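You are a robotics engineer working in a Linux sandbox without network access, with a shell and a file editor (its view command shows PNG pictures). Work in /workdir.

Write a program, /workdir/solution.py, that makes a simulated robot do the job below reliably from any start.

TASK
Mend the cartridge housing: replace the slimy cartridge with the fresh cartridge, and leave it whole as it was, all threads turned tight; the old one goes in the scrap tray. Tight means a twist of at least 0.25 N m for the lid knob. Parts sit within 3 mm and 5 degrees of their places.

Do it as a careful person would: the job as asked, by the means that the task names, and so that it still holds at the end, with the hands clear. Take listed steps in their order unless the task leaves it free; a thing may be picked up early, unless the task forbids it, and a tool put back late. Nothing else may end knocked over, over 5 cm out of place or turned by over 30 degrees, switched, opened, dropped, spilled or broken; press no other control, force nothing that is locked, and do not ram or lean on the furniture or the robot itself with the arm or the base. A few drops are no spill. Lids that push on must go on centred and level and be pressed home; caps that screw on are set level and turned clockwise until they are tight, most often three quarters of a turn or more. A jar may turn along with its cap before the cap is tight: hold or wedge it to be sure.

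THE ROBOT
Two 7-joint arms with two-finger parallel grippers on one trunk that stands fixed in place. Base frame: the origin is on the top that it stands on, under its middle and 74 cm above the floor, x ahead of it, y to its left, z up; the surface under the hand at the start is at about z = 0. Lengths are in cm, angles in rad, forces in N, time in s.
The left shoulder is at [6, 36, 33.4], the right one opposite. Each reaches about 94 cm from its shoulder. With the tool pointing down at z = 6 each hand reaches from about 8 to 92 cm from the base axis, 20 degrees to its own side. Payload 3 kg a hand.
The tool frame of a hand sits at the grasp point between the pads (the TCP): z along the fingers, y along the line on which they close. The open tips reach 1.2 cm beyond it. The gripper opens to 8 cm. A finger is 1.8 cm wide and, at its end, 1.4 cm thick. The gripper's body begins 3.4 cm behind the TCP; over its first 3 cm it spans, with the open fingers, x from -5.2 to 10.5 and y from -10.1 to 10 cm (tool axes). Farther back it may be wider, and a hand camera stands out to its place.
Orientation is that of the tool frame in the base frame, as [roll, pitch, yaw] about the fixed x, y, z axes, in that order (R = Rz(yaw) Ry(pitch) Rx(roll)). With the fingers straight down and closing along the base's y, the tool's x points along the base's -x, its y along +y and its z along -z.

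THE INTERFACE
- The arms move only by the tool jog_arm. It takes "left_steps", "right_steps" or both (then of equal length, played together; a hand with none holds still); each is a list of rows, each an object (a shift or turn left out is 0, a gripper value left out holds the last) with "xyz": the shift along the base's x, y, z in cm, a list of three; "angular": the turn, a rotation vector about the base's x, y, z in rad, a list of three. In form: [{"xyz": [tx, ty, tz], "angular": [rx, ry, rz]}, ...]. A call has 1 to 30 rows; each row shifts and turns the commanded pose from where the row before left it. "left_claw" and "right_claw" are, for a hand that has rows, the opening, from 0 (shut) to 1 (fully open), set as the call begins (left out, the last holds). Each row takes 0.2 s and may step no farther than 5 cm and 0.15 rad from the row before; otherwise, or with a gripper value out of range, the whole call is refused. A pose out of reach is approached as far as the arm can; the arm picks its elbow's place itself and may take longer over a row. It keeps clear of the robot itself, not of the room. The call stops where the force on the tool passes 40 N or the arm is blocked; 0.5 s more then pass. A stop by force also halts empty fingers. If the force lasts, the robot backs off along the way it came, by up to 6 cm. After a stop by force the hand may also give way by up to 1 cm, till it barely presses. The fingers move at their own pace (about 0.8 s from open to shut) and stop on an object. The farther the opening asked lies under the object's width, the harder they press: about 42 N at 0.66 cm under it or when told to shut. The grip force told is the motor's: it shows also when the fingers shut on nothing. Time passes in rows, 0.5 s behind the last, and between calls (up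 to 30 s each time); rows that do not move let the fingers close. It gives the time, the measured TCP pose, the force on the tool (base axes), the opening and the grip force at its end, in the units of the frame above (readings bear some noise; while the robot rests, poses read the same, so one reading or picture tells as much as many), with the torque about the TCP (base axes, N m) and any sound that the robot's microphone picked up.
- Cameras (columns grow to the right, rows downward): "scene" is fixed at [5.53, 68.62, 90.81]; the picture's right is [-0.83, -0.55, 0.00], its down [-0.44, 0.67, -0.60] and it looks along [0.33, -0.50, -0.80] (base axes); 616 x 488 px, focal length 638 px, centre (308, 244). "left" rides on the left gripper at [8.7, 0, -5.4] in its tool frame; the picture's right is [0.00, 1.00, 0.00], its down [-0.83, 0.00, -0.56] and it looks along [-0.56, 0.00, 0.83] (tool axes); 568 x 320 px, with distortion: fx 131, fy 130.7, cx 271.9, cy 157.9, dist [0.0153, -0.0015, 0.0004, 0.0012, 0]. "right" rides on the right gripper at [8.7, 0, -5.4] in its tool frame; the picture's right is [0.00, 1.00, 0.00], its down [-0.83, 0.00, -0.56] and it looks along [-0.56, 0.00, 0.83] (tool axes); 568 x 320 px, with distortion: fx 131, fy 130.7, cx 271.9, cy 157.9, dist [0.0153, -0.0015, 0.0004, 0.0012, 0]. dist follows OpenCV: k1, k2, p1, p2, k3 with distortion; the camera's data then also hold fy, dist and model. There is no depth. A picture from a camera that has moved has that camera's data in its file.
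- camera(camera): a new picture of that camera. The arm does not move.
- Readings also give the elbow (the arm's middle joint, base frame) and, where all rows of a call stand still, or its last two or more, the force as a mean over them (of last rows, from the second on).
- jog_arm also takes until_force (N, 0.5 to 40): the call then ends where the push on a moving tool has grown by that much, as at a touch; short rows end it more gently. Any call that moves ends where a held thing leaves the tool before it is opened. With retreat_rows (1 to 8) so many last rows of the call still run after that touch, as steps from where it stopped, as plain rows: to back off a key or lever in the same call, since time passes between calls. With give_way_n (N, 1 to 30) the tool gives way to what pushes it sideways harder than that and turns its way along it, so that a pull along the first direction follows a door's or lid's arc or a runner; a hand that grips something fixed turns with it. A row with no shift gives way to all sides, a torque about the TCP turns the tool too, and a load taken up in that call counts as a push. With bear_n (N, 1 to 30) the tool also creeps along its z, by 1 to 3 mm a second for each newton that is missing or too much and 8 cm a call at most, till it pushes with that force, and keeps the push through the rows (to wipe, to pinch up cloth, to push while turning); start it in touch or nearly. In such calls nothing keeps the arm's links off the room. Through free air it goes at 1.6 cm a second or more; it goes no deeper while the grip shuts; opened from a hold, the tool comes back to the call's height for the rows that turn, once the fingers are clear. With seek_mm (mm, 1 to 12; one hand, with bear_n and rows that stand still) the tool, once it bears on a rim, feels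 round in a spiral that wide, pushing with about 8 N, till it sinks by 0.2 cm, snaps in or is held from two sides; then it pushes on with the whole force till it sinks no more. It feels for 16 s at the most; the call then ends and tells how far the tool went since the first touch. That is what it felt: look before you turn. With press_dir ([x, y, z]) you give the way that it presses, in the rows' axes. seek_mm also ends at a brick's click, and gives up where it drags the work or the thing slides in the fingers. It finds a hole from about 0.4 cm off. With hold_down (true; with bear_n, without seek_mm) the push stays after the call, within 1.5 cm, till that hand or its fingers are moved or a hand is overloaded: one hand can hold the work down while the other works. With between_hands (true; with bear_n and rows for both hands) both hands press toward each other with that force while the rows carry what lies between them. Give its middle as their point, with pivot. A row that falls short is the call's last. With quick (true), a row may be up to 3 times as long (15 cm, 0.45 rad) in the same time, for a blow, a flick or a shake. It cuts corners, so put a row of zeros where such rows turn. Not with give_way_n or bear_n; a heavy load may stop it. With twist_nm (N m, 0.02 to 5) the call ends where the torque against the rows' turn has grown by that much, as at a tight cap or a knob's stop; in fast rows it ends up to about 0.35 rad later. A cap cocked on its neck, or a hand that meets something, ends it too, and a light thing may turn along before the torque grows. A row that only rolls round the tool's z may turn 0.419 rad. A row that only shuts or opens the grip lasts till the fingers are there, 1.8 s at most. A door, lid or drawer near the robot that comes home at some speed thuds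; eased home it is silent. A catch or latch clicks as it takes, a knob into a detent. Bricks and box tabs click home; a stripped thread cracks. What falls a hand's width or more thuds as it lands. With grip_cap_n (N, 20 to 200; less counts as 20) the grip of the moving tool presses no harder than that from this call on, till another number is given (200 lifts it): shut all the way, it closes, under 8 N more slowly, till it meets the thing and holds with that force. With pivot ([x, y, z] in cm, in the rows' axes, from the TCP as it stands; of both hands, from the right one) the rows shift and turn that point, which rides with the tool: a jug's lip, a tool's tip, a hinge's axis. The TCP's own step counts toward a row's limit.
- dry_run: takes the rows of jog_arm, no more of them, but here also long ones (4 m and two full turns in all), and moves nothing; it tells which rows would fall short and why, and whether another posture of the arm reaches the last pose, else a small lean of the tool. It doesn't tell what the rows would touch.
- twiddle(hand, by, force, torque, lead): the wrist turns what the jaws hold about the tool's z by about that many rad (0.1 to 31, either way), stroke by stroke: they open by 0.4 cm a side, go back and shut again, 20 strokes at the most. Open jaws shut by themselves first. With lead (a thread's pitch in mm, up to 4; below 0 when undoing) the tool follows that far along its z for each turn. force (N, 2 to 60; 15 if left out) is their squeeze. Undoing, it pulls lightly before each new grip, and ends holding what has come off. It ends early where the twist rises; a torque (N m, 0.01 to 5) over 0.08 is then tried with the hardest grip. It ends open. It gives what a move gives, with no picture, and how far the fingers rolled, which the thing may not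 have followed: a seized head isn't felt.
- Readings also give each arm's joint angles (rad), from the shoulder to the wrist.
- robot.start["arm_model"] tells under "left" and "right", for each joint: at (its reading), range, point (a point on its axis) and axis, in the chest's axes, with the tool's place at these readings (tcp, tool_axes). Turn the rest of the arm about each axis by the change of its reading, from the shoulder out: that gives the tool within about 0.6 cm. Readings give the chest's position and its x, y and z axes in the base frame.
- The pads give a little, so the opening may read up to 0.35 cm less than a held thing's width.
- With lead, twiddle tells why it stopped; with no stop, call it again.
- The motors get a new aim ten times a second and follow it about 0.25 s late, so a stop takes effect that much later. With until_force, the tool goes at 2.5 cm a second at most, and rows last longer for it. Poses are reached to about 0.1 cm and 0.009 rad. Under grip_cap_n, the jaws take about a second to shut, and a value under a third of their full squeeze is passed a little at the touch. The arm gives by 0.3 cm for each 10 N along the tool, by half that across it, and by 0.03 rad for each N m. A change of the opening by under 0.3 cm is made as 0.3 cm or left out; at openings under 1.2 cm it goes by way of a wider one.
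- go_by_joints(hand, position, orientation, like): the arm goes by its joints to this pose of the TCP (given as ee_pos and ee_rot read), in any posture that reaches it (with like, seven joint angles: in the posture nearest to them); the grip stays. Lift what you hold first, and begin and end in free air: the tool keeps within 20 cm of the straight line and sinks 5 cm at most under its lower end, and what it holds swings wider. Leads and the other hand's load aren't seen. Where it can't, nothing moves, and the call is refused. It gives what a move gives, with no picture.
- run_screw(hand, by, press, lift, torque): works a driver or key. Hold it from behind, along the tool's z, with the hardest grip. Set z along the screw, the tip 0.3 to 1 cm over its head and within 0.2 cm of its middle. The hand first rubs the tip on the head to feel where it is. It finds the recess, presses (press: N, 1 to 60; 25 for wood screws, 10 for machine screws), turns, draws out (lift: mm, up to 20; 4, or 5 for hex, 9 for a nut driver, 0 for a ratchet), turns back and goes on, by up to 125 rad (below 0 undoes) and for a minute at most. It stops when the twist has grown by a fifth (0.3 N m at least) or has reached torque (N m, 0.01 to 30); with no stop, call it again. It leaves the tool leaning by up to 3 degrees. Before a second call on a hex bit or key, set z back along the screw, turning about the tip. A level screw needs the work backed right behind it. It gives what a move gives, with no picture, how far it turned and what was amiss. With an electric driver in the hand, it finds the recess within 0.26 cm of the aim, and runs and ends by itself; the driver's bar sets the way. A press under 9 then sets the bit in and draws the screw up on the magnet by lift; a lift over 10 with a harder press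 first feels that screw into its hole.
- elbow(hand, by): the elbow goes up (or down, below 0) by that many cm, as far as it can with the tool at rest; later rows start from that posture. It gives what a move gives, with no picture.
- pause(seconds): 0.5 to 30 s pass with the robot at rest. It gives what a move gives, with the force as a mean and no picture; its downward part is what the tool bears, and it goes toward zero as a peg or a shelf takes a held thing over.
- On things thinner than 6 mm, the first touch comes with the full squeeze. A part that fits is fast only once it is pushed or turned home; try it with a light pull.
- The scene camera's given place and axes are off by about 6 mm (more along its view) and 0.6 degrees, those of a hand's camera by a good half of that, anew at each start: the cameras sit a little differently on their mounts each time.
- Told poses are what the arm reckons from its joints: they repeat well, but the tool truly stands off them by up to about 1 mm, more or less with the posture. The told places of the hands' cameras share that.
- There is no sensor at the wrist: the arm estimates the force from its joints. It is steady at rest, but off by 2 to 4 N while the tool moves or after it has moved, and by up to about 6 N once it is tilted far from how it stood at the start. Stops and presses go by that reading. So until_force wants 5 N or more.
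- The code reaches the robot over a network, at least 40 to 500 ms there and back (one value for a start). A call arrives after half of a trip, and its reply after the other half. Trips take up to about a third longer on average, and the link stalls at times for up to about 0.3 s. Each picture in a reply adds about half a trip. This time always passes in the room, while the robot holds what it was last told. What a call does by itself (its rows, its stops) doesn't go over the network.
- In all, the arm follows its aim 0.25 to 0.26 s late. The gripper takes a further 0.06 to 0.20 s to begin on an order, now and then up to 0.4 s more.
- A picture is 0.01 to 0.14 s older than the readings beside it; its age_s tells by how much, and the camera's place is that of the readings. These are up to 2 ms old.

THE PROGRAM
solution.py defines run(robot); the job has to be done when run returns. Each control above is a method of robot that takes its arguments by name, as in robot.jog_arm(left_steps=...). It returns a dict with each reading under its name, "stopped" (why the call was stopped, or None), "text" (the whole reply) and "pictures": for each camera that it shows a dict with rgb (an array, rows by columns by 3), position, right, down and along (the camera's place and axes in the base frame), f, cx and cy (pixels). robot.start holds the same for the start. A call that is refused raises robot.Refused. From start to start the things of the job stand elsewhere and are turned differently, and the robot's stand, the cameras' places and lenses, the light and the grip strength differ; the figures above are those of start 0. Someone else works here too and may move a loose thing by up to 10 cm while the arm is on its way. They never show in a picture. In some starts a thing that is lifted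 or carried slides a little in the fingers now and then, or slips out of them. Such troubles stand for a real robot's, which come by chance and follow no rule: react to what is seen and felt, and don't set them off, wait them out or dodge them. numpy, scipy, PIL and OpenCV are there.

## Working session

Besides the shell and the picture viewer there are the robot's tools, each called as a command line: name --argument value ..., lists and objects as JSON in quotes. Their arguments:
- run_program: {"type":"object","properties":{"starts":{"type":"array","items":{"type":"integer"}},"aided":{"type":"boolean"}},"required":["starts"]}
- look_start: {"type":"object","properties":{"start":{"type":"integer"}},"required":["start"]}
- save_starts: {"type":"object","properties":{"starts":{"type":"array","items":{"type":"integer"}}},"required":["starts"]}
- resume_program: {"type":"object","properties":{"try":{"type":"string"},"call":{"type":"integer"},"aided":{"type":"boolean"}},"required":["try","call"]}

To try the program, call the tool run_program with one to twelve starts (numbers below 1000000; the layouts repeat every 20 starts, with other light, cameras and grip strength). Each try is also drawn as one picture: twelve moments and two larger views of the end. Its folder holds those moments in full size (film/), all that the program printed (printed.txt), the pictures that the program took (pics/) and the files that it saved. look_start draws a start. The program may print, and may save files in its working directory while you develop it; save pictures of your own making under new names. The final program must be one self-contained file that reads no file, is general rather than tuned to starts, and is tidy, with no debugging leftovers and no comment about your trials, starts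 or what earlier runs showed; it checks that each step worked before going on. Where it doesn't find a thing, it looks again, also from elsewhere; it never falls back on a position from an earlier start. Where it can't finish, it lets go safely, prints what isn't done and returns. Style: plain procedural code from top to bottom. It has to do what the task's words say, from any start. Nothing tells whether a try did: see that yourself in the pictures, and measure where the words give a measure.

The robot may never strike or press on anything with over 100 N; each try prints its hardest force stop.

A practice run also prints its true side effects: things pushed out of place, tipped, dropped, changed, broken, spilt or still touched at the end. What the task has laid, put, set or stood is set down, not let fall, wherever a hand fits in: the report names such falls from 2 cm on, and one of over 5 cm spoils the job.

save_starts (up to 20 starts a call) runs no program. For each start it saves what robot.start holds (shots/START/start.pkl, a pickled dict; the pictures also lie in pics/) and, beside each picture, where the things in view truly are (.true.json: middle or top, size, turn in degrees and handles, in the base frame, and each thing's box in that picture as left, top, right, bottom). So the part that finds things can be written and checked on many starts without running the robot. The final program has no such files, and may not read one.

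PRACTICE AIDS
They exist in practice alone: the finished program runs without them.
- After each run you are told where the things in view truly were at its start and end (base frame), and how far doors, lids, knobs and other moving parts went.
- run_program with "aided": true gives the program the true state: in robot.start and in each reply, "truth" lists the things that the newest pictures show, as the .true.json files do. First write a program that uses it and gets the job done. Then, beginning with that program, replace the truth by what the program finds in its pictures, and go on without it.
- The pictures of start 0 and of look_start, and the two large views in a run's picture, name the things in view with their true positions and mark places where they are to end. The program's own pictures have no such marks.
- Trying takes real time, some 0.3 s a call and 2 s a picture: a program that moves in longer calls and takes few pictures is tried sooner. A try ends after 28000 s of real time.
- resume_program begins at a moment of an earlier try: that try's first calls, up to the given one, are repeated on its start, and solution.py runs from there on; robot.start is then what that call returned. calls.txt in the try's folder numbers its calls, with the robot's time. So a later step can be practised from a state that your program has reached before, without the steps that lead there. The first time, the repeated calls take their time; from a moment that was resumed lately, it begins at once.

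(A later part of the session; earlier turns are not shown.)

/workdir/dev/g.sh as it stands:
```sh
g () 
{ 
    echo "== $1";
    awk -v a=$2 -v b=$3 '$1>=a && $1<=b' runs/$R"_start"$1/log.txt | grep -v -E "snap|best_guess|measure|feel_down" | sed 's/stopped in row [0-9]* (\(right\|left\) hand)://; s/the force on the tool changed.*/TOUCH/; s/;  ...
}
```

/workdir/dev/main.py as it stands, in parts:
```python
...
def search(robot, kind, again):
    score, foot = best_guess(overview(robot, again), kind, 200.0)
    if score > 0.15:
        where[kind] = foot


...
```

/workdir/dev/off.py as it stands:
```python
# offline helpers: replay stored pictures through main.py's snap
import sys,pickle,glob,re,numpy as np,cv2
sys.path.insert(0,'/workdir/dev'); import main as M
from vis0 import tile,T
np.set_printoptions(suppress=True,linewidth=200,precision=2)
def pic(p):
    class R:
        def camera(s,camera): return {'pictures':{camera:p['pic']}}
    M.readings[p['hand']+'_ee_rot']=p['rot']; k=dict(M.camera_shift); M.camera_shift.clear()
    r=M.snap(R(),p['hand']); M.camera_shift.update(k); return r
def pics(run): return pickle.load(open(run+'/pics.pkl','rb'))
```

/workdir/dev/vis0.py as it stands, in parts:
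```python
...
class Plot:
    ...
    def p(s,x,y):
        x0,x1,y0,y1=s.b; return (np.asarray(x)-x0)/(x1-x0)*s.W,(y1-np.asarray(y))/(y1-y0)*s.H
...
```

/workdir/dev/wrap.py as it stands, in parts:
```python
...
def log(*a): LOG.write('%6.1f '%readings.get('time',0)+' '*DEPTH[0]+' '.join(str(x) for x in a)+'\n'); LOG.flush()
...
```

run_program --starts '[1020,1021,1022,1023,1024,1025,1026,1027,1028,1029,1030,1031]' --aided true

```text
start 1020: the program ran to its end; ended at 1217 s after 383 calls; force stops 0; side effects: none; picture: runs/064_start1020/film.png
truly, at the start (base frame, cm): fresh cartridge middle [24.7, -15.4, 6.3], turned 170.0 degrees; housing lid middle [35.0, 10.0, 15.6], turned -90.0 degrees; lid knob middle [35.0, 10.0, 19.9], turned -90.0 degrees; scrap top [37.7, 37.7, 0.4], turned -98.0 degrees; leaflet middle [60.5, 34.2, 13.3], turned -85.0 degrees; housing tank middle [35.0, 10.0, 9.9], turned -90.0 degrees
truly, at the end (base frame, cm): housing lid middle [35.0, 10.0, 15.6], turned -87.0 degrees; lid knob middle [35.0, 9.9, 19.9], turned -130.0 degrees; slimy cartridge middle [37.7, 37.6, 6.7], turned -150.0 degrees; scrap top [37.7, 37.7, 0.4], turned -98.0 degrees
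t199 DROP knob at 9.2 from the housing
The knob slipped out of the fingers and has to be found again.
t301 study knob tilt 93 true (90, [53.0, 7.9, 2.2])
t502 DROP fresh cartridge at 11.2 from the housing
The fresh cartridge slipped out of the fingers and has to be found again.
t689 study knob tilt 93 true (90, [53.0, 7.9, 2.2])
t810 study knob tilt 90 true (90, [54.7, 2.3, 2.2])
t927 DROP knob at 5.8 from the housing
The knob slipped out of the fingers and has to be found again.
t982 DROP knob at 14.7 from the housing
The knob slipped out of the fingers and has to be found again.
Done: the fresh cartridge is in, the knob is tight and the old cartridge is in the tray.
end t1216

start 1021: the program ran to its end; ended at 1264 s after 430 calls; force stops 0; side effects: none; picture: runs/064_start1021/film.png
truly, at the start (base frame, cm): fresh cartridge middle [42.3, -32.7, 6.3], turned -35.0 degrees; housing lid middle [35.0, 0.0, 15.6], turned -90.0 degrees; lid knob middle [35.0, 0.0, 19.9], turned -90.0 degrees; scrap top [30.9, 29.1, 0.4], turned -72.0 degrees; leaflet middle [59.2, 17.7, 13.3], turned -84.0 degrees
truly, at the end (base frame, cm): housing lid middle [35.0, 0.1, 15.6], turned -92.0 degrees; lid knob middle [34.9, 0.0, 19.9], turned 151.0 degrees; slimy cartridge middle [31.0, 29.1, 6.7], turned -90.0 degrees; scrap top [30.9, 29.1, 0.4], turned -72.0 degrees
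t188 DROP knob at 18.7 from the housing
The knob slipped out of the fingers and has to be found again.
t349 DROP fresh cartridge at 11.5 from the housing
The fresh cartridge slipped out of the fingers and has to be found again.
t381 study fresh cartridge tilt 90 true (90, [40.1, -26.6, 4.6])
t590 DROP knob at 4.4 from the housing
The knob slipped out of the fingers and has to be found again.
t638 study knob tilt 179 true (180, [45.8, -7.3, 1.4])
t802 study knob tilt 90 true (90, [24.2, -19.5, 2.2])
t891 DROP knob at 21.3 from the housing
The knob slipped out of the fingers and has to be found again.
t930 set_down knob failed, holds False, at [41.69, -20.18, 11.77], 21.3 from the housing
The knob slipped out of the fingers and has to be found again.
t980 study knob tilt 53 true (55, [43.7, -18.4, 1.9])
Done: the fresh cartridge is in, the knob is tight and the old cartridge is in the tray.
end t1264

start 1022: the program ran to its end; ended at 240 s after 61 calls; force stops 0; side effects: none; picture: runs/064_start1022/film.png
truly, at the start (base frame, cm): fresh cartridge middle [29.5, -30.2, 6.3], turned -85.0 degrees; housing lid middle [35.0, 0.0, 15.6], turned -90.0 degrees; lid knob middle [35.0, 0.0, 19.9], turned -90.0 degrees; scrap top [34.3, 28.6, 0.4], turned -71.0 degrees; leaflet middle [67.5, 23.0, 13.3], turned -84.0 degrees
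truly, at the end (base frame, cm): fresh cartridge middle [29.5, -30.2, 6.3], turned -85.0 degrees; housing lid middle [35.0, 0.0, 15.6], turned -90.0 degrees; lid knob middle [83.1, -3.5, 0.9], turned -96.0 degrees; scrap top [34.3, 28.6, 0.4], turned -71.0 degrees
t180 DROP knob at 9.2 from the housing
The knob slipped out of the fingers and has to be found again.
Stopped: the knob is not to be found. Not done: take the knob off, take the lid off, scrap the old cartridge, put the fresh cartridge in, put the lid on, turn the knob tight.
end t240

start 1023: the program ran to its end; ended at 1063 s after 333 calls; force stops 0; side effects: none; picture: runs/064_start1023/film.png
truly, at the start (base frame, cm): fresh cartridge middle [28.9, -19.4, 6.3], turned -129.0 degrees; housing lid middle [25.0, 5.0, 15.6], turned -90.0 degrees; lid knob middle [25.0, 5.0, 19.9], turned -90.0 degrees; scrap top [24.9, 33.4, 0.4], turned -105.0 degrees; leaflet middle [48.6, 28.9, 13.3], turned -90.0 degrees
truly, at the end (base frame, cm): housing lid middle [25.0, 4.9, 15.6], turned -91.0 degrees; lid knob middle [25.0, 5.0, 19.9], turned 1.0 degrees; slimy cartridge middle [25.0, 33.4, 6.7], turned -135.0 degrees; scrap top [24.9, 33.4, 0.4], turned -105.0 degrees
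t202 DROP knob at 20.1 from the housing
The knob slipped out of the fingers and has to be found again.
t383 DROP fresh cartridge at 22.8 from the housing
The fresh cartridge slipped out of the fingers and has to be found again.
t454 by joints right [-2.848, 1.075, 2.424, 2.354, -0.621, 1.7, -0.202] [-0.098, -0.845, -0.534, 2.386, -0.391, 1.529, -0.456] None
t551 DROP knob at 20.1 from the housing
The knob slipped out of the fingers and has to be found again.
t598 DROP knob at 8.9 from the housing
The knob slipped out of the fingers and has to be found again.
t676 study knob tilt 180 true (180, [37.6, -13.3, 1.4])
t784 study knob tilt 87 true (90, [36.9, -13.3, 2.2])
Done: the fresh cartridge is in, the knob is tight and the old cartridge is in the tray.
end t1063

start 1024: the program ran to its end; ended at 1180 s after 481 calls; force stops 0; side effects: none; picture: runs/064_start1024/film.png
truly, at the start (base frame, cm): fresh cartridge middle [13.4, -12.9, 6.3], turned 24.0 degrees; housing lid middle [30.0, 5.0, 15.6], turned -90.0 degrees; lid knob middle [30.0, 5.0, 19.9], turned -90.0 degrees; scrap top [29.7, 32.2, 0.4], turned -66.0 degrees; leaflet middle [53.7, 21.5, 13.3], turned -96.0 degrees
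truly, at the end (base frame, cm): fresh cartridge middle [29.6, 5.4, 8.3], turned 56.0 degrees; housing lid middle [29.7, 5.5, 15.6], turned -92.0 degrees; lid knob middle [34.6, -4.4, 1.4], turned 120.0 degrees; slimy cartridge middle [29.9, 32.2, 6.7], turned -107.0 degrees; scrap top [29.7, 32.2, 0.4], turned -66.0 degrees
t178 DROP knob at 6.6 from the housing
The knob slipped out of the fingers and has to be found again.
t240 study knob tilt 175 true (180, [33.1, -5.8, 1.4])
t333 study knob tilt 89 true (90, [37.3, -15.6, 2.2])
t504 DROP fresh cartridge at 14.1 from the housing
The fresh cartridge slipped out of the fingers and has to be found again.
t536 set_down fresh cartridge failed, holds False, at [14.45, -0.35, 21.23], 16.2 from the housing
The fresh cartridge slipped out of the fingers and has to be found again.
t680 study knob tilt 89 true (90, [37.3, -15.6, 2.2])
t754 DROP knob at 10.9 from the housing
The knob slipped out of the fingers and has to be found again.
t1084 by joints right [-2.845, 1.073, 2.428, 2.354, -0.621, 1.707, -0.195] [-0.033, -0.874, -0.569, 2.384, -0.429, 1.55, -0.41] None
Stopped: the knob does not go into its place. Not done: turn the knob tight.
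end t1180

start 1025: the program ran to its end; ended at 1343 s after 471 calls; force stops 0; side effects: none; picture: runs/064_start1025/film.png
truly, at the start (base frame, cm): fresh cartridge middle [34.5, -33.0, 6.3], turned -110.0 degrees; housing lid middle [25.0, -10.0, 15.6], turned -90.0 degrees; lid knob middle [25.0, -10.0, 19.9], turned -90.0 degrees; scrap top [25.0, 19.9, 0.4], turned -92.0 degrees; leaflet middle [52.4, 25.3, 13.3], turned -101.0 degrees
truly, at the end (base frame, cm): housing lid middle [24.8, -10.0, 15.6], turned -89.0 degrees; lid knob middle [24.9, -10.0, 19.9], turned 34.0 degrees; slimy cartridge middle [25.2, 19.9, 6.7], turned -120.0 degrees; scrap top [25.0, 19.9, 0.4], turned -92.0 degrees
t194 DROP knob at 3.9 from the housing
The knob slipped out of the fingers and has to be found again.
t246 study knob tilt 178 true (180, [27.3, -24.6, 1.4])
t412 DROP fresh cartridge at 8.5 from the housing
The fresh cartridge slipped out of the fingers and has to be found again.
t443 study fresh cartridge tilt 90 true (90, [36.7, -41.2, 4.6])
t652 study knob tilt 179 true (180, [27.3, -24.6, 1.4])
t762 study knob tilt 88 true (90, [41.0, -24.5, 2.2])
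t837 DROP knob at 5.2 from the housing
The knob slipped out of the fingers and has to be found again.
t910 study knob tilt 179 true (180, [54.7, -29.0, 1.4])
t1010 study knob tilt 91 true (90, [54.9, -27.6, 2.2])
t1109 DROP knob at 20.0 from the housing
The knob slipped out of the fingers and has to be found again.
Done: the fresh cartridge is in, the knob is tight and the old cartridge is in the tray.
end t1343

start 1026: the program ran to its end; ended at 899 s after 733 calls; force stops 0; side effects: none; picture: runs/064_start1026/film.png
truly, at the start (base frame, cm): fresh cartridge middle [17.5, -16.7, 6.3], turned -44.0 degrees; housing lid middle [25.0, 5.0, 15.6], turned -90.0 degrees; lid knob middle [25.0, 5.0, 19.9], turned -90.0 degrees; scrap top [34.0, 32.1, 0.4], turned -103.0 degrees; leaflet middle [56.5, 34.2, 13.3], turned -88.0 degrees; scrap tray middle [34.0, 32.1, 1.5], turned -103.0 degrees; housing tank middle [25.0, 5.0, 9.9], turned -90.0 degrees
truly, at the end (base frame, cm): fresh cartridge middle [15.7, -8.8, 4.6], turned -65.0 degrees; housing lid middle [47.2, -0.9, 2.9], turned -90.0 degrees; lid knob middle [34.8, -10.1, 1.4], turned 74.0 degrees; slimy cartridge middle [34.1, 32.0, 6.7], turned -150.0 degrees; scrap top [34.0, 32.1, 0.4], turned -103.0 degrees
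t198 DROP knob at 18.0 from the housing
The knob slipped out of the fingers and has to be found again.
t361 DROP fresh cartridge at 11.7 from the housing
The fresh cartridge slipped out of the fingers and has to be found again.
t392 study fresh cartridge tilt 92 true (90, [15.7, -8.8, 4.6])
t457 study fresh cartridge tilt 92 true (90, [15.7, -8.8, 4.6])
t524 study fresh cartridge tilt 92 true (90, [15.7, -8.8, 4.6])
t589 study fresh cartridge tilt 92 true (90, [15.7, -8.8, 4.6])
t656 study fresh cartridge tilt 92 true (90, [15.7, -8.8, 4.6])
t706 by joints left [0.476, 0.091, 1.087, 2.292, -0.354, 1.037, -0.648] [-0.096, -0.846, -0.534, 2.386, -0.393, 1.532, -0.454] None
t735 study fresh cartridge tilt 92 true (90, [15.7, -8.8, 4.6])
t800 study fresh cartridge tilt 92 true (90, [15.7, -8.8, 4.6])
t864 study fresh cartridge tilt 92 true (90, [15.7, -8.8, 4.6])
Stopped: the fresh cartridge does not stand upright. Not done: put the fresh cartridge in, put the lid on, turn the knob tight.
end t899

start 1027: the program ran to its end; ended at 1282 s after 661 calls; force stops 0; side effects: none; picture: runs/064_start1027/film.png
truly, at the start (base frame, cm): fresh cartridge middle [33.3, -26.4, 6.3], turned -5.0 degrees; housing lid middle [35.0, -5.0, 15.6], turned -90.0 degrees; lid knob middle [35.0, -5.0, 19.9], turned -90.0 degrees; scrap top [30.5, 22.1, 0.4], turned -82.0 degrees; leaflet middle [65.6, 21.1, 13.3], turned -96.0 degrees
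truly, at the end (base frame, cm): fresh cartridge middle [26.1, -22.9, 4.6], turned -6.0 degrees; housing lid middle [55.7, -13.3, 2.9], turned -90.0 degrees; lid knob middle [46.2, -24.3, 1.4], turned -144.0 degrees; slimy cartridge middle [30.7, 22.1, 6.7], turned -90.0 degrees; scrap top [30.5, 22.1, 0.4], turned -82.0 degrees
The knob slipped out of the fingers and has to be found again.
t258 study knob tilt 170 true (164, [41.3, -13.8, 2.0])
t430 study knob tilt 179 true (180, [46.2, -24.3, 1.4])
t590 DROP fresh cartridge at 13.2 from the housing
The fresh cartridge slipped out of the fingers and has to be found again.
t622 study fresh cartridge tilt 90 true (90, [31.6, -25.4, 4.6])
t647 by joints right [1.669, -0.99, -0.284, 2.656, -0.468, 2.142, -0.353] [-0.442, -0.737, -0.309, 2.4, -0.208, 1.459, -0.651] None
t712 study fresh cartridge tilt 90 true (90, [31.6, -25.3, 4.6])
t737 by joints right [1.686, -0.99, -0.297, 2.653, -0.464, 2.142, -0.342] [-0.44, -0.738, -0.311, 2.4, -0.208, 1.461, -0.651] None
t803 study fresh cartridge tilt 90 true (90, [31.5, -25.3, 4.6])
t827 by joints right [1.667, -0.983, -0.291, 2.651, -0.463, 2.138, -0.346] [-0.445, -0.738, -0.307, 2.402, -0.208, 1.457, -0.651] None
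t894 study fresh cartridge tilt 90 true (90, [31.5, -25.2, 4.6])
t918 by joints right [1.703, -0.988, -0.307, 2.648, -0.457, 2.15, -0.309] [-0.44, -0.742, -0.312, 2.403, -0.209, 1.454, -0.649] None
t984 study fresh cartridge tilt 90 true (90, [31.5, -25.1, 4.6])
t1007 by joints right [1.648, -0.976, -0.269, 2.653, -0.45, 2.129, -0.356] [-0.442, -0.737, -0.311, 2.398, -0.209, 1.461, -0.649] None
t1075 study fresh cartridge tilt 90 true (90, [31.3, -25.0, 4.6])
t1100 by joints right [1.63, -0.983, -0.269, 2.655, -0.449, 2.124, -0.349] [-0.447, -0.735, -0.309, 2.4, -0.202, 1.457, -0.654] None
t1142 study fresh cartridge tilt 90 true (90, [31.3, -25.0, 4.6])
t1166 by joints right [1.679, -0.976, -0.279, 2.651, -0.449, 2.135, -0.328] [-0.44, -0.738, -0.311, 2.4, -0.209, 1.459, -0.653] None
t1207 study fresh cartridge tilt 90 true (90, [31.3, -25.0, 4.6])
t1231 by joints right [1.677, -0.998, -0.304, 2.653, -0.457, 2.143, -0.314] [-0.443, -0.74, -0.311, 2.403, -0.209, 1.456, -0.649] None
Stopped: the fresh cartridge does not stand upright. Not done: put the fresh cartridge in, put the lid on, turn the knob tight.
end t1282

start 1028: the program ran to its end; ended at 1248 s after 461 calls; force stops 0; side effects: none; picture: runs/064_start1028/film.png
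truly, at the start (base frame, cm): fresh cartridge middle [17.7, -20.6, 6.3], turned -121.0 degrees; housing lid middle [30.0, 5.0, 15.6], turned -90.0 degrees; lid knob middle [30.0, 5.0, 19.9], turned -90.0 degrees; scrap top [26.0, 32.4, 0.4], turned -92.0 degrees; leaflet middle [49.8, 42.6, 13.3], turned -94.0 degrees; housing tank middle [30.0, 5.0, 9.9], turned -90.0 degrees
truly, at the end (base frame, cm): housing lid middle [29.9, 5.0, 15.6], turned -92.0 degrees; lid knob middle [30.0, 5.0, 19.9], turned -136.0 degrees; slimy cartridge middle [26.2, 32.3, 6.7], turned -135.0 degrees; scrap top [26.0, 32.4, 0.4], turned -92.0 degrees
t181 DROP knob at 19.3 from the housing
The knob slipped out of the fingers and has to be found again.
t238 study knob tilt 180 true (180, [11.8, -8.8, 1.4])
t399 DROP fresh cartridge at 23.0 from the housing
The fresh cartridge slipped out of the fingers and has to be found again.
t474 set_down lid failed, holds False, at [38.68, -16.58, 15.73], 23.2 from the housing
The lid slipped out of the fingers and has to be found again.
t577 study knob tilt 180 true (180, [11.8, -8.8, 1.4])
t715 study knob tilt 90 true (90, [24.9, -21.1, 2.2])
t799 DROP knob at 4.4 from the housing
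The knob slipped out of the fingers and has to be found again.
t816 by joints right [-2.854, 1.073, 2.428, 2.356, -0.623, 1.702, -0.199] [0.18, -0.993, -0.675, 2.363, -0.55, 1.642, -0.271] None
t880 study knob tilt 54 true (55, [35.3, -29.5, 1.9])
t965 DROP knob at 19.6 from the housing
The knob slipped out of the fingers and has to be found again.
t1008 set_down knob failed, holds False, at [37.33, -13.4, 14.45], 19.8 from the housing
The knob slipped out of the fingers and has to be found again.
Done: the fresh cartridge is in, the knob is tight and the old cartridge is in the tray.
end t1248

start 1029: the program ran to its end; ended at 255 s after 66 calls; force stops 0; side effects: none; picture: runs/064_start1029/film.png
truly, at the start (base frame, cm): fresh cartridge middle [24.5, -37.9, 6.3], turned 1.0 degrees; housing lid middle [25.0, -10.0, 15.6], turned -90.0 degrees; lid knob middle [25.0, -10.0, 19.9], turned -90.0 degrees; scrap top [20.0, 11.5, 0.4], turned -95.0 degrees; leaflet middle [45.7, 22.6, 13.3], turned -87.0 degrees
truly, at the end (base frame, cm): fresh cartridge middle [24.5, -37.9, 6.3], turned 1.0 degrees; housing lid middle [25.0, -10.0, 15.6], turned -90.0 degrees; lid knob middle [72.9, 44.6, 1.0], turned -127.0 degrees; scrap top [20.0, 11.5, 0.4], turned -95.0 degrees
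t186 DROP knob at 8.2 from the housing
The knob slipped out of the fingers and has to be found again.
Stopped: the knob is not to be found. Not done: take the knob off, take the lid off, scrap the old cartridge, put the fresh cartridge in, put the lid on, turn the knob tight.
end t255

start 1030: the program ran to its end; ended at 1029 s after 358 calls; force stops 0; side effects: none; picture: runs/064_start1030/film.png
truly, at the start (base frame, cm): fresh cartridge middle [38.6, -23.7, 6.3], turned 85.0 degrees; housing lid middle [25.0, -5.0, 15.6], turned -90.0 degrees; lid knob middle [25.0, -5.0, 19.9], turned -90.0 degrees; scrap top [24.7, 22.2, 0.4], turned -112.0 degrees; leaflet middle [47.9, 34.1, 13.3], turned -89.0 degrees
truly, at the end (base frame, cm): housing lid middle [25.1, -5.1, 15.6], turned -88.0 degrees; lid knob middle [25.0, -5.0, 19.9], turned -173.0 degrees; slimy cartridge middle [24.9, 22.1, 6.7], turned -105.0 degrees
t190 DROP knob at 8.6 from the housing
The knob slipped out of the fingers and has to be found again.
t287 study knob tilt 56 true (56, [41.4, 0.7, 1.9])
t432 DROP fresh cartridge at 12.1 from the housing
The fresh cartridge slipped out of the fingers and has to be found again.
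t458 study fresh cartridge tilt 90 true (90, [35.1, -25.6, 4.6])
t665 study knob tilt 57 true (56, [41.4, 0.7, 1.9])
t752 DROP knob at 16.7 from the housing
The knob slipped out of the fingers and has to be found again.
t794 DROP knob at 15.7 from the housing
The knob slipped out of the fingers and has to be found again.
Done: the fresh cartridge is in, the knob is tight and the old cartridge is in the tray.
end t1029

start 1031: the program ran to its end; ended at 939 s after 763 calls; force stops 0; side effects: none; picture: runs/064_start1031/film.png
truly, at the start (base frame, cm): fresh cartridge middle [26.9, -27.2, 6.3], turned 101.0 degrees; housing lid middle [25.0, 0.0, 15.6], turned -90.0 degrees; lid knob middle [25.0, 0.0, 19.9], turned -90.0 degrees; scrap top [25.6, 30.0, 0.4], turned -119.0 degrees; leaflet middle [50.4, 23.3, 13.3], turned -92.0 degrees
truly, at the end (base frame, cm): fresh cartridge middle [25.6, -26.3, 4.6], turned -62.0 degrees; housing lid middle [43.5, -13.7, 2.9], turned -90.0 degrees; lid knob middle [31.0, -16.8, 1.4], turned 147.0 degrees; slimy cartridge middle [25.7, 30.0, 6.7], turned -135.0 degrees; scrap top [25.6, 30.0, 0.4], turned -119.0 degrees
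t195 DROP knob at 2.4 from the housing
The knob slipped out of the fingers and has to be found again.
t361 DROP fresh cartridge at 7.7 from the housing
The fresh cartridge slipped out of the fingers and has to be found again.
t392 study fresh cartridge tilt 90 true (90, [25.6, -26.3, 4.6])
t422 by joints right [1.299, -0.984, 0.197, 2.681, -0.161, 2.077, -0.511] [-0.093, -0.843, -0.539, 2.382, -0.391, 1.532, -0.457] None
t466 study fresh cartridge tilt 90 true (90, [25.6, -26.3, 4.6])
t493 by joints right [1.342, -0.96, 0.171, 2.67, -0.169, 2.08, -0.473] [-0.093, -0.848, -0.539, 2.388, -0.393, 1.529, -0.454] None
t538 study fresh cartridge tilt 90 true (90, [25.6, -26.3, 4.6])
t566 by joints right [1.491, -0.948, 0.052, 2.667, -0.194, 2.098, -0.368] [-0.093, -0.848, -0.538, 2.386, -0.393, 1.531, -0.454] None
t611 study fresh cartridge tilt 90 true (90, [25.6, -26.3, 4.6])
t638 by joints right [1.382, -0.96, 0.14, 2.67, -0.176, 2.084, -0.445] [-0.094, -0.846, -0.538, 2.386, -0.391, 1.534, -0.45] None
t683 study fresh cartridge tilt 90 true (90, [25.6, -26.3, 4.6])
t708 by joints right [1.183, -1.197, 0.08, 3.011, -0.161, 1.902, -0.41] [-0.096, -0.846, -0.536, 2.386, -0.391, 1.531, -0.452] None
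t753 study fresh cartridge tilt 90 true (90, [25.6, -26.3, 4.6])
t779 by joints right [1.264, -0.977, 0.223, 2.674, -0.159, 2.07, -0.534] [-0.093, -0.848, -0.539, 2.386, -0.391, 1.532, -0.45] None
t824 study fresh cartridge tilt 90 true (90, [25.6, -26.3, 4.6])
t852 by joints right [1.463, -0.948, 0.082, 2.667, -0.188, 2.096, -0.387] [-0.096, -0.845, -0.536, 2.384, -0.393, 1.531, -0.454] None
t897 study fresh cartridge tilt 90 true (90, [25.6, -26.3, 4.6])
t924 by joints right [1.326, -0.969, 0.176, 2.672, -0.164, 2.077, -0.485] [-0.093, -0.848, -0.538, 2.384, -0.394, 1.532, -0.454] None
Stopped: the fresh cartridge does not stand upright. Not done: put the fresh cartridge in, put the lid on, turn the knob tight.
end t939
```

```bash
cd /workdir; . dev/g.sh; R=064; g 1027 620 690 | grep -v -E "None [-0-9.]+ -> \(" | cut -c1-300 | head -24; g 1031 390 450 | grep -v -E "None [-0-9.]+ -> \(" | cut -c1-300 | head -24; g 1026 390 430 | grep -v -E "None [-0-9.]+ -> \(" | cut -c1-300 | head -20
```

```text
== 1027
 622.0    lie_of (pic,pic,pic) fresh cartridge [30.25, -29.25, 0.0] -> ([33.64, -19.42, 4.75],[-0.31, -0.95, -0.0]) 
 622.0   study -> [-0.31, -0.95, -0.0] foot [33.64, -19.42, 4.75] tilt 90 centre err [0.08, 0.05, 0.15] true tilt 90
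 622.0   > stand_up  fresh cartridge [-0.31, -0.95, -0.0]
 622.0    > pick  right fresh cartridge [-0.31, -0.95, -0.0]
 622.0     > surround  right fresh cartridge [-0.31, -0.95, -0.0]
 622.0       unreachable ([29.81, -31.48, 26.75],1.51,-0.75) right hand would fall short: row 2, 3, 4, 5, 6 (row 2: the arm would meet the robot's body; short by 4.3 cm and 0.489 rad; another posture of the arm reaches the last pose)
 622.0       unreachable ([29.82, -31.38, 26.75],1.51,-0.60) right hand would fall short: row 2, 3, 4, 5, 6 (row 2: the arm would meet the robot's body; short by 4.3 cm and 0.436 rad; another posture of the arm reaches the last pose)
 622.0       unreachable ([29.82, -31.27, 26.75],1.51,-0.45) right hand would fall short: row 2, 3, 4, 5, 6 (row 2: the arm would meet the robot's body; short by 4.3 cm and 0.401 rad; another posture of the arm reaches the last pose)
   ...12
 622.0      best_way  right  fresh cartridge 1.83  -> None 
 640.0      move  right (([18.56, -25.04, 20.44],1.83,0.72),([28.0, -62.0, 45.0],0.00,0.00)) -> False at ([18.56, -25.05, 20.45],1.83,0.72) j56 [-0.674, 1.593] gap 7.99 F [-1.9, 1.0, 0.2]  
 646.7     surround -> False at ([27.98, -61.98, 45.0],0.00,0.00) j56 [-0.208, 1.459] gap 7.99 F [-0.4, 0.6, 0.6]  
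 648.5    pick -> False at ([27.95, -61.99, 50.0],0.00,0.00) j56 [-0.192, 1.58] gap 7.99 F [-1.1, 0.8, -0.9]  
 648.5    > pick  left fresh cartridge [-0.31, -0.95, -0.0]
 648.5     > surround  left fresh cartridge [-0.31, -0.95, -0.0]
 650.4       unreachable ([29.82, -31.38, 26.75],-1.63,0.60) left hand would fall short: row 5, 6, 7 (row 5: the arm is stretched; short by 5.6 cm and 0.105 rad; no clear posture reaches the last pose from here; it does with the tool turned by [-0.52
 650.4       unreachable ([29.81, -31.48, 26.75],-1.63,0.75) left hand would fall short: row 5, 6, 7 (row 5: the arm is stretched; short by 8.4 cm and 0.157 rad; no clear posture reaches the last pose from here)
 650.4       unreachable ([29.82, -31.27, 26.75],-1.63,0.45) left hand would fall short: row 5, 6, 7 (row 5: the arm is stretched; short by 2.5 cm and 0.035 rad; no clear posture reaches the last pose from here; it does with the tool turned by [-0.52
 650.4      best_way  left  fresh cartridge 0.00  -> (([28.0, 62.04, 44.92],0.00,0.00),([29.83, -31.17, 30.0],-1.63,0.30),([29.83, -31.17, 4.75],-1.63,0.30),([29.83, -31.17, 26.75],-1.63,0.30)) 
 669.5       move  left (([29.83, -31.17, 4.75],-1.63,0.30)) 1.00 -> False at ([30.0, -31.17, 8.99],-1.63,0.30) j56 [-0.817, 1.487] gap 7.18 F [0.7, -0.9, 0.8]  TOUCH
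 671.0       move  left (([29.83, -31.17, 4.75],-1.63,0.30)) 1.00 -> False at ([29.96, -31.15, 8.85],-1.63,0.29) j56 [-0.813, 1.477] gap 7.18 F [1.5, 2.3, -0.6]  TOUCH
 671.0     surround -> False at ([29.96, -31.15, 8.85],-1.63,0.29) j56 [-0.813, 1.477] gap 7.18 F [1.5, 2.3, -0.6]  TOUCH
 672.7      ELBOW {'hand': 'left', 'by': 30} [22.4, 9.2, 42.31] ([29.86, -31.33, 13.91],-1.63,0.30)
== 1031
 391.5      ELBOW {'hand': 'right', 'by': 30} [-23.7, -46.91, 41.39] ([10.48, -24.12, 19.8],1.83,0.71)
 392.5    lie_of (pic,pic,pic) fresh cartridge [22.25, -28.25, 0.0] -> ([31.21, -23.31, 4.75],[-0.88, -0.47, 0.0]) 
 392.5   study -> [-0.88, -0.47, 0.0] foot [31.21, -23.31, 4.75] tilt 90 centre err [0.11, 0.03, 0.15] true tilt 90
 392.5   > stand_up  fresh cartridge [-0.88, -0.47, 0.0]
 392.5    > pick  right fresh cartridge [-0.88, -0.47, 0.0]
 392.5     > surround  right fresh cartridge [-0.88, -0.47, 0.0]
 392.5       unreachable ([20.33, -29.16, 26.76],0.49,-0.30) right hand would fall short: row 1, 2, 3, 4, 5, 6 (row 1: the arm would meet the robot's body; short by 3.7 cm and 0.0 rad; no clear posture reaches the last pose from here)
 392.5       unreachable ([20.36, -29.2, 26.76],0.76,-0.30) right hand would fall short: row 1, 2, 3, 4, 5, 6 (row 1: the arm would meet the robot's body; short by 3.7 cm and 0.0 rad; no clear posture reaches the last pose from here)
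 392.5       unreachable ([20.31, -29.11, 26.76],0.23,-0.30) right hand would fall short: row 1, 3, 4, 5, 6, 7 (row 1: the arm would meet the robot's body; short by 3.7 cm and 0.0 rad; no clear posture reaches the last pose from here)
   ...24
 392.5      best_way  right  fresh cartridge 1.83  -> None 
 414.2       ELBOW {'hand': 'right', 'by': 30} [-23.61, -47.41, 41.29] ([10.52, -24.18, 24.18],1.83,0.71)
 416.3      move  right (([10.49, -24.12, 27.74],1.83,0.71),([28.0, -62.0, 45.0],0.00,0.00)) -> False at ([10.55, -24.17, 24.18],1.83,0.71) j56 [-0.079, 1.628] gap 7.99 F [-1.9, 2.5, 1.1]  
 421.5     surround -> False at ([28.02, -62.08, 44.96],0.00,0.00) j56 [-0.391, 1.532] gap 7.99 F [0.4, 2.8, -1.4]  
 423.3    pick -> False at ([27.95, -62.0, 49.98],0.00,-0.00) j56 [-0.358, 1.639] gap 7.99 F [-2.1, 1.7, -2.3]  
 423.3    > pick  left fresh cartridge [-0.88, -0.47, 0.0]
 423.3     > surround  left fresh cartridge [-0.88, -0.47, 0.0]
 425.2       ELBOW {'hand': 'right', 'by': 30} [-13.2, -38.21, 59.78] ([28.06, -62.04, 45.02],0.00,-0.00)
 426.7       unreachable ([20.36, -29.2, 26.76],-2.39,0.30) left hand would fall short: row 6, 7, 8 (row 6: the arm would meet the other arm; short by 9.1 cm and 0.227 rad; no clear posture reaches the last pose from here; it does with the tool turne
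 426.7       unreachable ([20.31, -29.11, 26.76],-2.91,0.30) left hand would fall short: row 6, 7, 8 (row 6: the arm would meet the other arm; short by 9.7 cm and 0.297 rad; no clear posture reaches the last pose from here; it does with the tool turn
 426.7       unreachable ([20.33, -29.16, 26.76],-2.65,0.30) left hand would fall short: row 6, 7, 8 (row 6: the arm would meet the other arm; short by 9.6 cm and 0.279 rad; no clear posture reaches the last pose from here; it does with the tool turn
   ...26
 426.7      best_way  left  fresh cartridge -0.00  -> None 
== 1026
 391.8    lie_of (pic,pic,pic) fresh cartridge [13.5, -10.0, 0.0] -> ([21.47, -5.91, 5.13],[-0.9, -0.44, -0.04]) 
 391.8   study -> [-0.9, -0.44, -0.04] foot [21.47, -5.91, 5.13] tilt 92 centre err [0.16, 0.16, 0.31] true tilt 90
 391.8   > stand_up  fresh cartridge [-0.9, -0.44, -0.04]
 391.8    > pick  right fresh cartridge [-0.9, -0.44, -0.04]
 391.8     > surround  right fresh cartridge [-0.9, -0.44, -0.04]
 391.8       unreachable ([10.14, -11.3, 26.7],0.19,-0.60) right hand would fall short: row 4, 5, 6 (row 4: joint 2, 4 at its end (1 is at the shoulder); short by 1.3 cm and 0.122 rad; no clear posture reaches the last pose from here; it does with th
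 391.8       unreachable ([10.04, -11.32, 26.7],3.33,0.75) right hand would fall short: row 5, 6, 7, 8 (row 5: the arm would meet the robot's body; short by 1.9 cm and 0.367 rad; another posture of the arm reaches the last pose)
 391.8       unreachable ([9.93, -11.34, 26.7],3.33,0.90) right hand would fall short: row 5, 6, 7, 8 (row 5: the arm would meet the robot's body; short by 2.1 cm and 0.401 rad; another posture of the arm reaches the last pose)
   ...24
 391.8      best_way  right  fresh cartridge 0.78  -> None 
 416.8     surround -> False at ([27.96, -62.0, 44.96],0.01,-0.01) j56 [-0.365, 1.508] gap 8.0 F [0.1, -0.4, 2.2]  
 418.4    pick -> False at ([27.94, -62.0, 50.01],0.01,-0.01) j56 [-0.33, 1.621] gap 8.0 F [-0.3, 0.9, 0.9]  
 418.4    > pick  left fresh cartridge [-0.9, -0.44, -0.04]
 418.4     > surround  left fresh cartridge [-0.9, -0.44, -0.04]
 420.3       unreachable ([10.18, -11.4, 26.7],0.45,-0.60) left hand would fall short: row 4, 5, 6 (row 4: the arm would meet the robot's body; short by 14.1 cm and 0.14 rad; no clear posture reaches the last pose from here; it does with the tool tur
 420.3       unreachable ([10.18, -11.4, 26.7],-2.69,0.60) left hand would fall short: row 6, 7, 8 (row 6: the arm would meet the robot's body; short by 9.7 cm and 0.349 rad; no clear posture reaches the last pose from here; it does with the tool tur
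 420.3       unreachable ([10.27, -11.36, 26.7],0.45,-0.45) left hand would fall short: row 4, 5, 6 (row 4: the arm would meet the robot's body; short by 15.1 cm and 0.122 rad; no clear posture reaches the last pose from here; it does with the tool t
   ...21
 420.3      best_way  left  fresh cartridge 0.00  -> None 
```

```bash
cd /workdir; . dev/g.sh; R=064; g 1024 754 900 | grep -v -E "None [-0-9.]+ -> \(" | cut -c1-260 | head -40
```

```text
== 1024
 755.8    deliver -> False 
 755.8   shift -> False 
 755.8   > find  knob None
 764.6   find -> True where [34.52, -4.41, 0.0] err [-0.08, -0.01, 0.0] tilt 0
 764.6   > find  lid right
 768.5   find -> True where [29.66, 5.42, 12.7] err [-0.04, 0.02, 0.0] tilt 0
 768.5   > find  knob None
 777.9   find -> True where [34.55, -4.41, 0.0] err [-0.05, -0.01, 0.0] tilt 0
 777.9   > shift  right knob [29.66, 5.42, 19.0]
 777.9    > pick  right knob [0.0, 0.0, 1.0]
 777.9     > surround  right knob [0.0, 0.0, 1.0]
 777.9      best_way  right  knob 1.05  -> (([37.09, -5.96, 22.7],-0.52,0.71),([34.7, -4.69, 22.7],2.10,-0.45),([34.7, -4.69, 2.0],2.10,-0.45),([34.7, -4.69, 24.0],2.10,-0.45)) 
 793.4       move  right (([34.7, -4.69, 2.0],2.10,-0.45)) 1.00 -> False at ([34.69, -4.55, 6.77],2.09,-0.45) j56 [1.044, 0.379] gap 7.14 F [0.9, -0.5, 1.3]  TOUCH
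 794.3       move  right (([34.7, -4.69, 2.0],2.10,-0.45)) 1.00 -> False at ([34.69, -4.54, 6.75],2.09,-0.45) j56 [1.038, 0.38] gap 7.18 F [0.9, -0.2, 3.4]  TOUCH
 794.3     surround -> False at ([34.69, -4.54, 6.75],2.09,-0.45) j56 [1.038, 0.38] gap 7.18 F [0.9, -0.2, 3.4]  TOUCH
 795.9    pick -> False at ([34.84, -4.94, 11.73],2.09,-0.45) j56 [0.946, 0.501] gap 7.18 F [-0.9, 0.4, -1.4]  
 795.9   shift -> False 
 795.9   > find  knob None
 810.1   find -> True where [34.54, -4.41, 0.0] err [-0.06, -0.01, 0.0] tilt 0
 810.1   > find  lid right
 814.0   find -> True where [29.68, 5.42, 12.7] err [-0.02, 0.02, 0.0] tilt 0
 814.0   > find  knob None
 823.4   find -> True where [34.55, -4.41, 0.0] err [-0.05, -0.01, 0.0] tilt 0
 823.4   > shift  right knob [29.68, 5.42, 19.0]
 823.4    > pick  right knob [0.0, 0.0, 1.0]
 823.4     > surround  right knob [0.0, 0.0, 1.0]
 823.4      best_way  right  knob 1.05  -> (([37.14, -5.98, 22.7],-0.52,0.72),([34.71, -4.68, 22.7],2.10,-0.45),([34.71, -4.68, 2.0],2.10,-0.45),([34.71, -4.68, 24.0],2.10,-0.45)) 
 839.0       move  right (([34.71, -4.68, 2.0],2.10,-0.45)) 1.00 -> False at ([34.74, -4.64, 6.73],2.10,-0.45) j56 [1.025, 0.379] gap 7.14 F [-0.3, -1.3, 2.2]  TOUCH
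 840.0       move  right (([34.71, -4.68, 2.0],2.10,-0.45)) 1.00 -> False at ([34.73, -4.65, 6.72],2.10,-0.45) j56 [1.023, 0.379] gap 7.14 F [0.3, -1.4, 2.5]  TOUCH
 840.0     surround -> False at ([34.73, -4.65, 6.72],2.10,-0.45) j56 [1.023, 0.379] gap 7.14 F [0.3, -1.4, 2.5]  TOUCH
 841.6    pick -> False at ([34.87, -4.89, 11.66],2.10,-0.45) j56 [0.941, 0.494] gap 7.18 F [0.3, 0.7, -0.4]  
 841.6   shift -> False 
 841.6   > find  knob None
 855.8   find -> True where [34.53, -4.4, 0.0] err [-0.07, 0.0, 0.0] tilt 0
 855.8   > find  lid right
 859.7   find -> True where [29.7, 5.42, 12.7] err [0.0, 0.02, 0.0] tilt 0
 859.7   > find  knob None
 869.1   find -> True where [34.56, -4.4, 0.0] err [-0.04, -0.0, 0.0] tilt 0
 869.1   > shift  right knob [29.7, 5.42, 19.0]
```

```bash
cd /workdir; awk '$1>=590 && $1<=623' runs/064_start1027/log.txt | grep snap; awk '$1>=360 && $1<=393' runs/064_start1031/log.txt | grep snap;  awk '$1>=360 && $1<=393' runs/064_start1026/log.txt | grep snap; cat > /tmp/t7.py <<'EOF'
import sys; sys.path.insert(0,'/workdir/dev')
from off import *
ims=[]
for s,t0,t1 in ((1027,590,623),(1031,360,393),(1026,360,393)):
    P=[p for p in pics('/workdir/runs/064_start%d'%s) if t0<=float(p['tag'][1:])<=t1][-4:]
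    ims.append(np.hstack([p['pic']['rgb'][10:230,110:440] for p in P]))
cv2.imwrite('/tmp/v.png',np.vstack(ims)[...,::-1])
EOF
python3 /tmp/t7.py
```

```text
 596.8    snap 30 right [34.2, -17.9, 29.31] 0.00
 602.0    snap 31 right [32.23, -22.97, 29.31] -0.01
 604.9    snap 32 right [30.69, -27.28, 29.38] 0.00
 608.2    snap 33 right [34.46, -39.26, 29.3] 0.00
 615.0    snap 34 right [35.76, -19.41, 29.37] 1.05
 622.0    snap 35 right [19.23, -27.71, 30.06] 1.83
 365.0    snap 20 right [25.57, -7.45, 35.56] 0.26
 370.9    snap 21 right [23.41, -27.68, 29.07] 0.27
 373.4    snap 22 right [22.19, -27.95, 28.98] 0.26
 376.6    snap 23 right [26.2, -38.35, 29.1] 0.00
 381.4    snap 24 right [24.98, -17.66, 29.02] 1.30
 392.5    snap 25 right [11.27, -27.2, 29.14] 1.83
 368.1    snap 18 right [21.53, -6.22, 29.7] 0.00
 373.5    snap 19 right [13.6, -9.73, 29.58] 0.52
 375.9    snap 20 right [13.81, -9.78, 29.68] 0.52
 378.6    snap 21 right [23.88, -14.46, 29.7] 0.79
 384.2    snap 22 right [16.65, 0.71, 29.66] 1.31
 391.8    snap 23 right [9.28, 0.12, 29.69] 0.78
```

View /tmp/v.png

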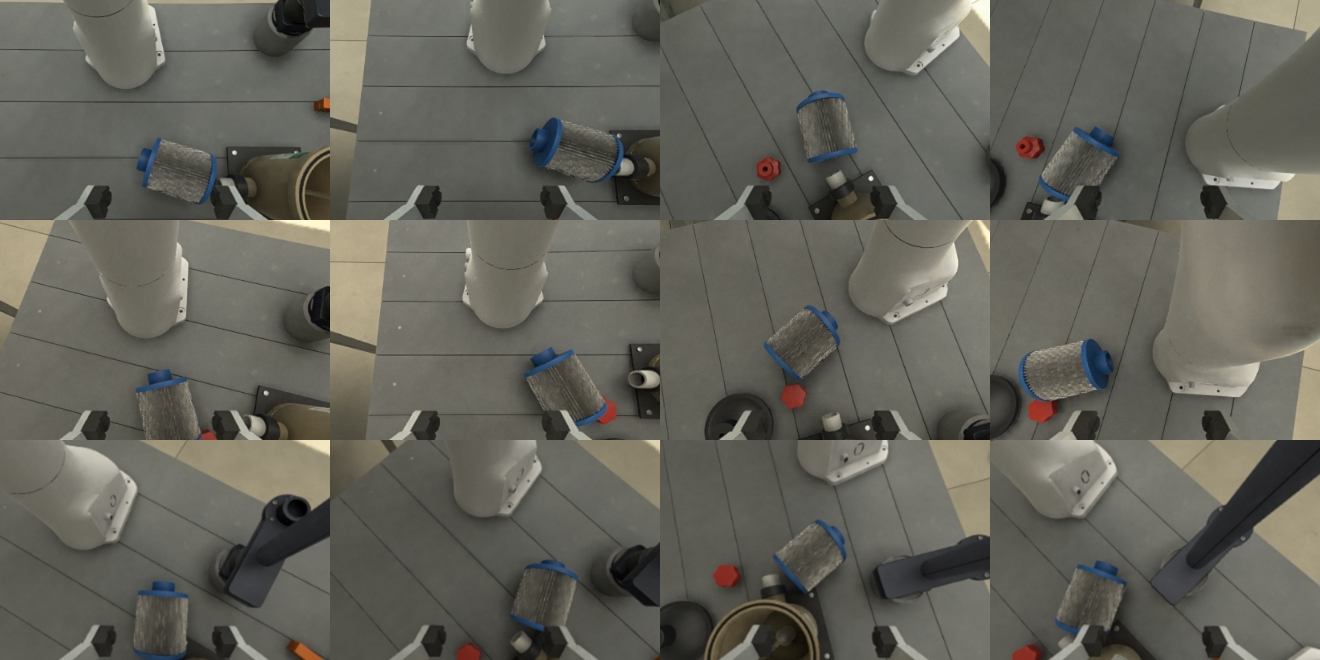

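```bash
cd /workdir; cat > /tmp/t8.py <<'EOF'
import glob,re,numpy as np,collections
runs=[r for n in ('038','039','040','041','042','043','044','045','053') for r in glob.glob('/workdir/runs/%s_start*'%n)]
C=collections.defaultdict(list)
for run in runs:
    L=open(run+'/log.txt').read().split('\n'); kind=None
    for i,l in enumerate(L):
        m=re.search(r'> set_down +(left|right) (.*?) \[',l)
        if m: kind=m.group(2)
        m=re.search(r' move +\w+ \(\(\[(.*?)\].*-> False at \(\[(.*?)\].*left the tool',l)
        if m:
            a,b=np.array(eval(m.group(1))),np.array(eval(m.group(2)))
            fell=any('> study' in x for x in L[i:i+45])
            C[kind].append((round(float(np.linalg.norm((a-b)[:2]))),round(b[2]),fell))
print(len(runs))
for k,v in C.items(): print(k,len(v),'fell',sum(x[2] for x in v),sorted(v))
EOF
python3 /tmp/t8.py
```

```text
97
knob 17 fell 8 [(0, 4, False), (0, 5, False), (0, 8, False), (0, 11, False), (0, 11, True), (0, 13, True), (0, 16, True), (0, 17, True), (1, 24, False), (3, 24, False), (14, 24, False), (15, 29, False), (16, 24, True), (16, 24, True), (22, 23, False), (22, 24, True), (22, 24, True)]
fresh cartridge 9 fell 1 [(0, 21, False), (0, 21, False), (0, 21, False), (0, 21, False), (0, 21, False), (0, 26, False), (0, 28, False), (0, 33, False), (22, 34, True)]
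old cartridge 4 fell 0 [(0, 24, False), (0, 24, False), (0, 24, False), (0, 34, False)]
lid 24 fell 2 [(0, 7, False), (0, 14, False), (0, 16, False), (0, 16, False), (0, 16, False), (0, 18, False), (0, 18, False), (0, 18, False), (0, 21, False), (0, 21, False), (0, 21, False), (0, 21, False), (0, 22, False), (0, 23, False), (0, 25, False), (0, 27, False), (0, 27, False), (0, 27, True), (1, 27, False), (2, 27, False), (3, 27, False), (15, 27, True), (22, 27, False), (28, 27, False)]
```

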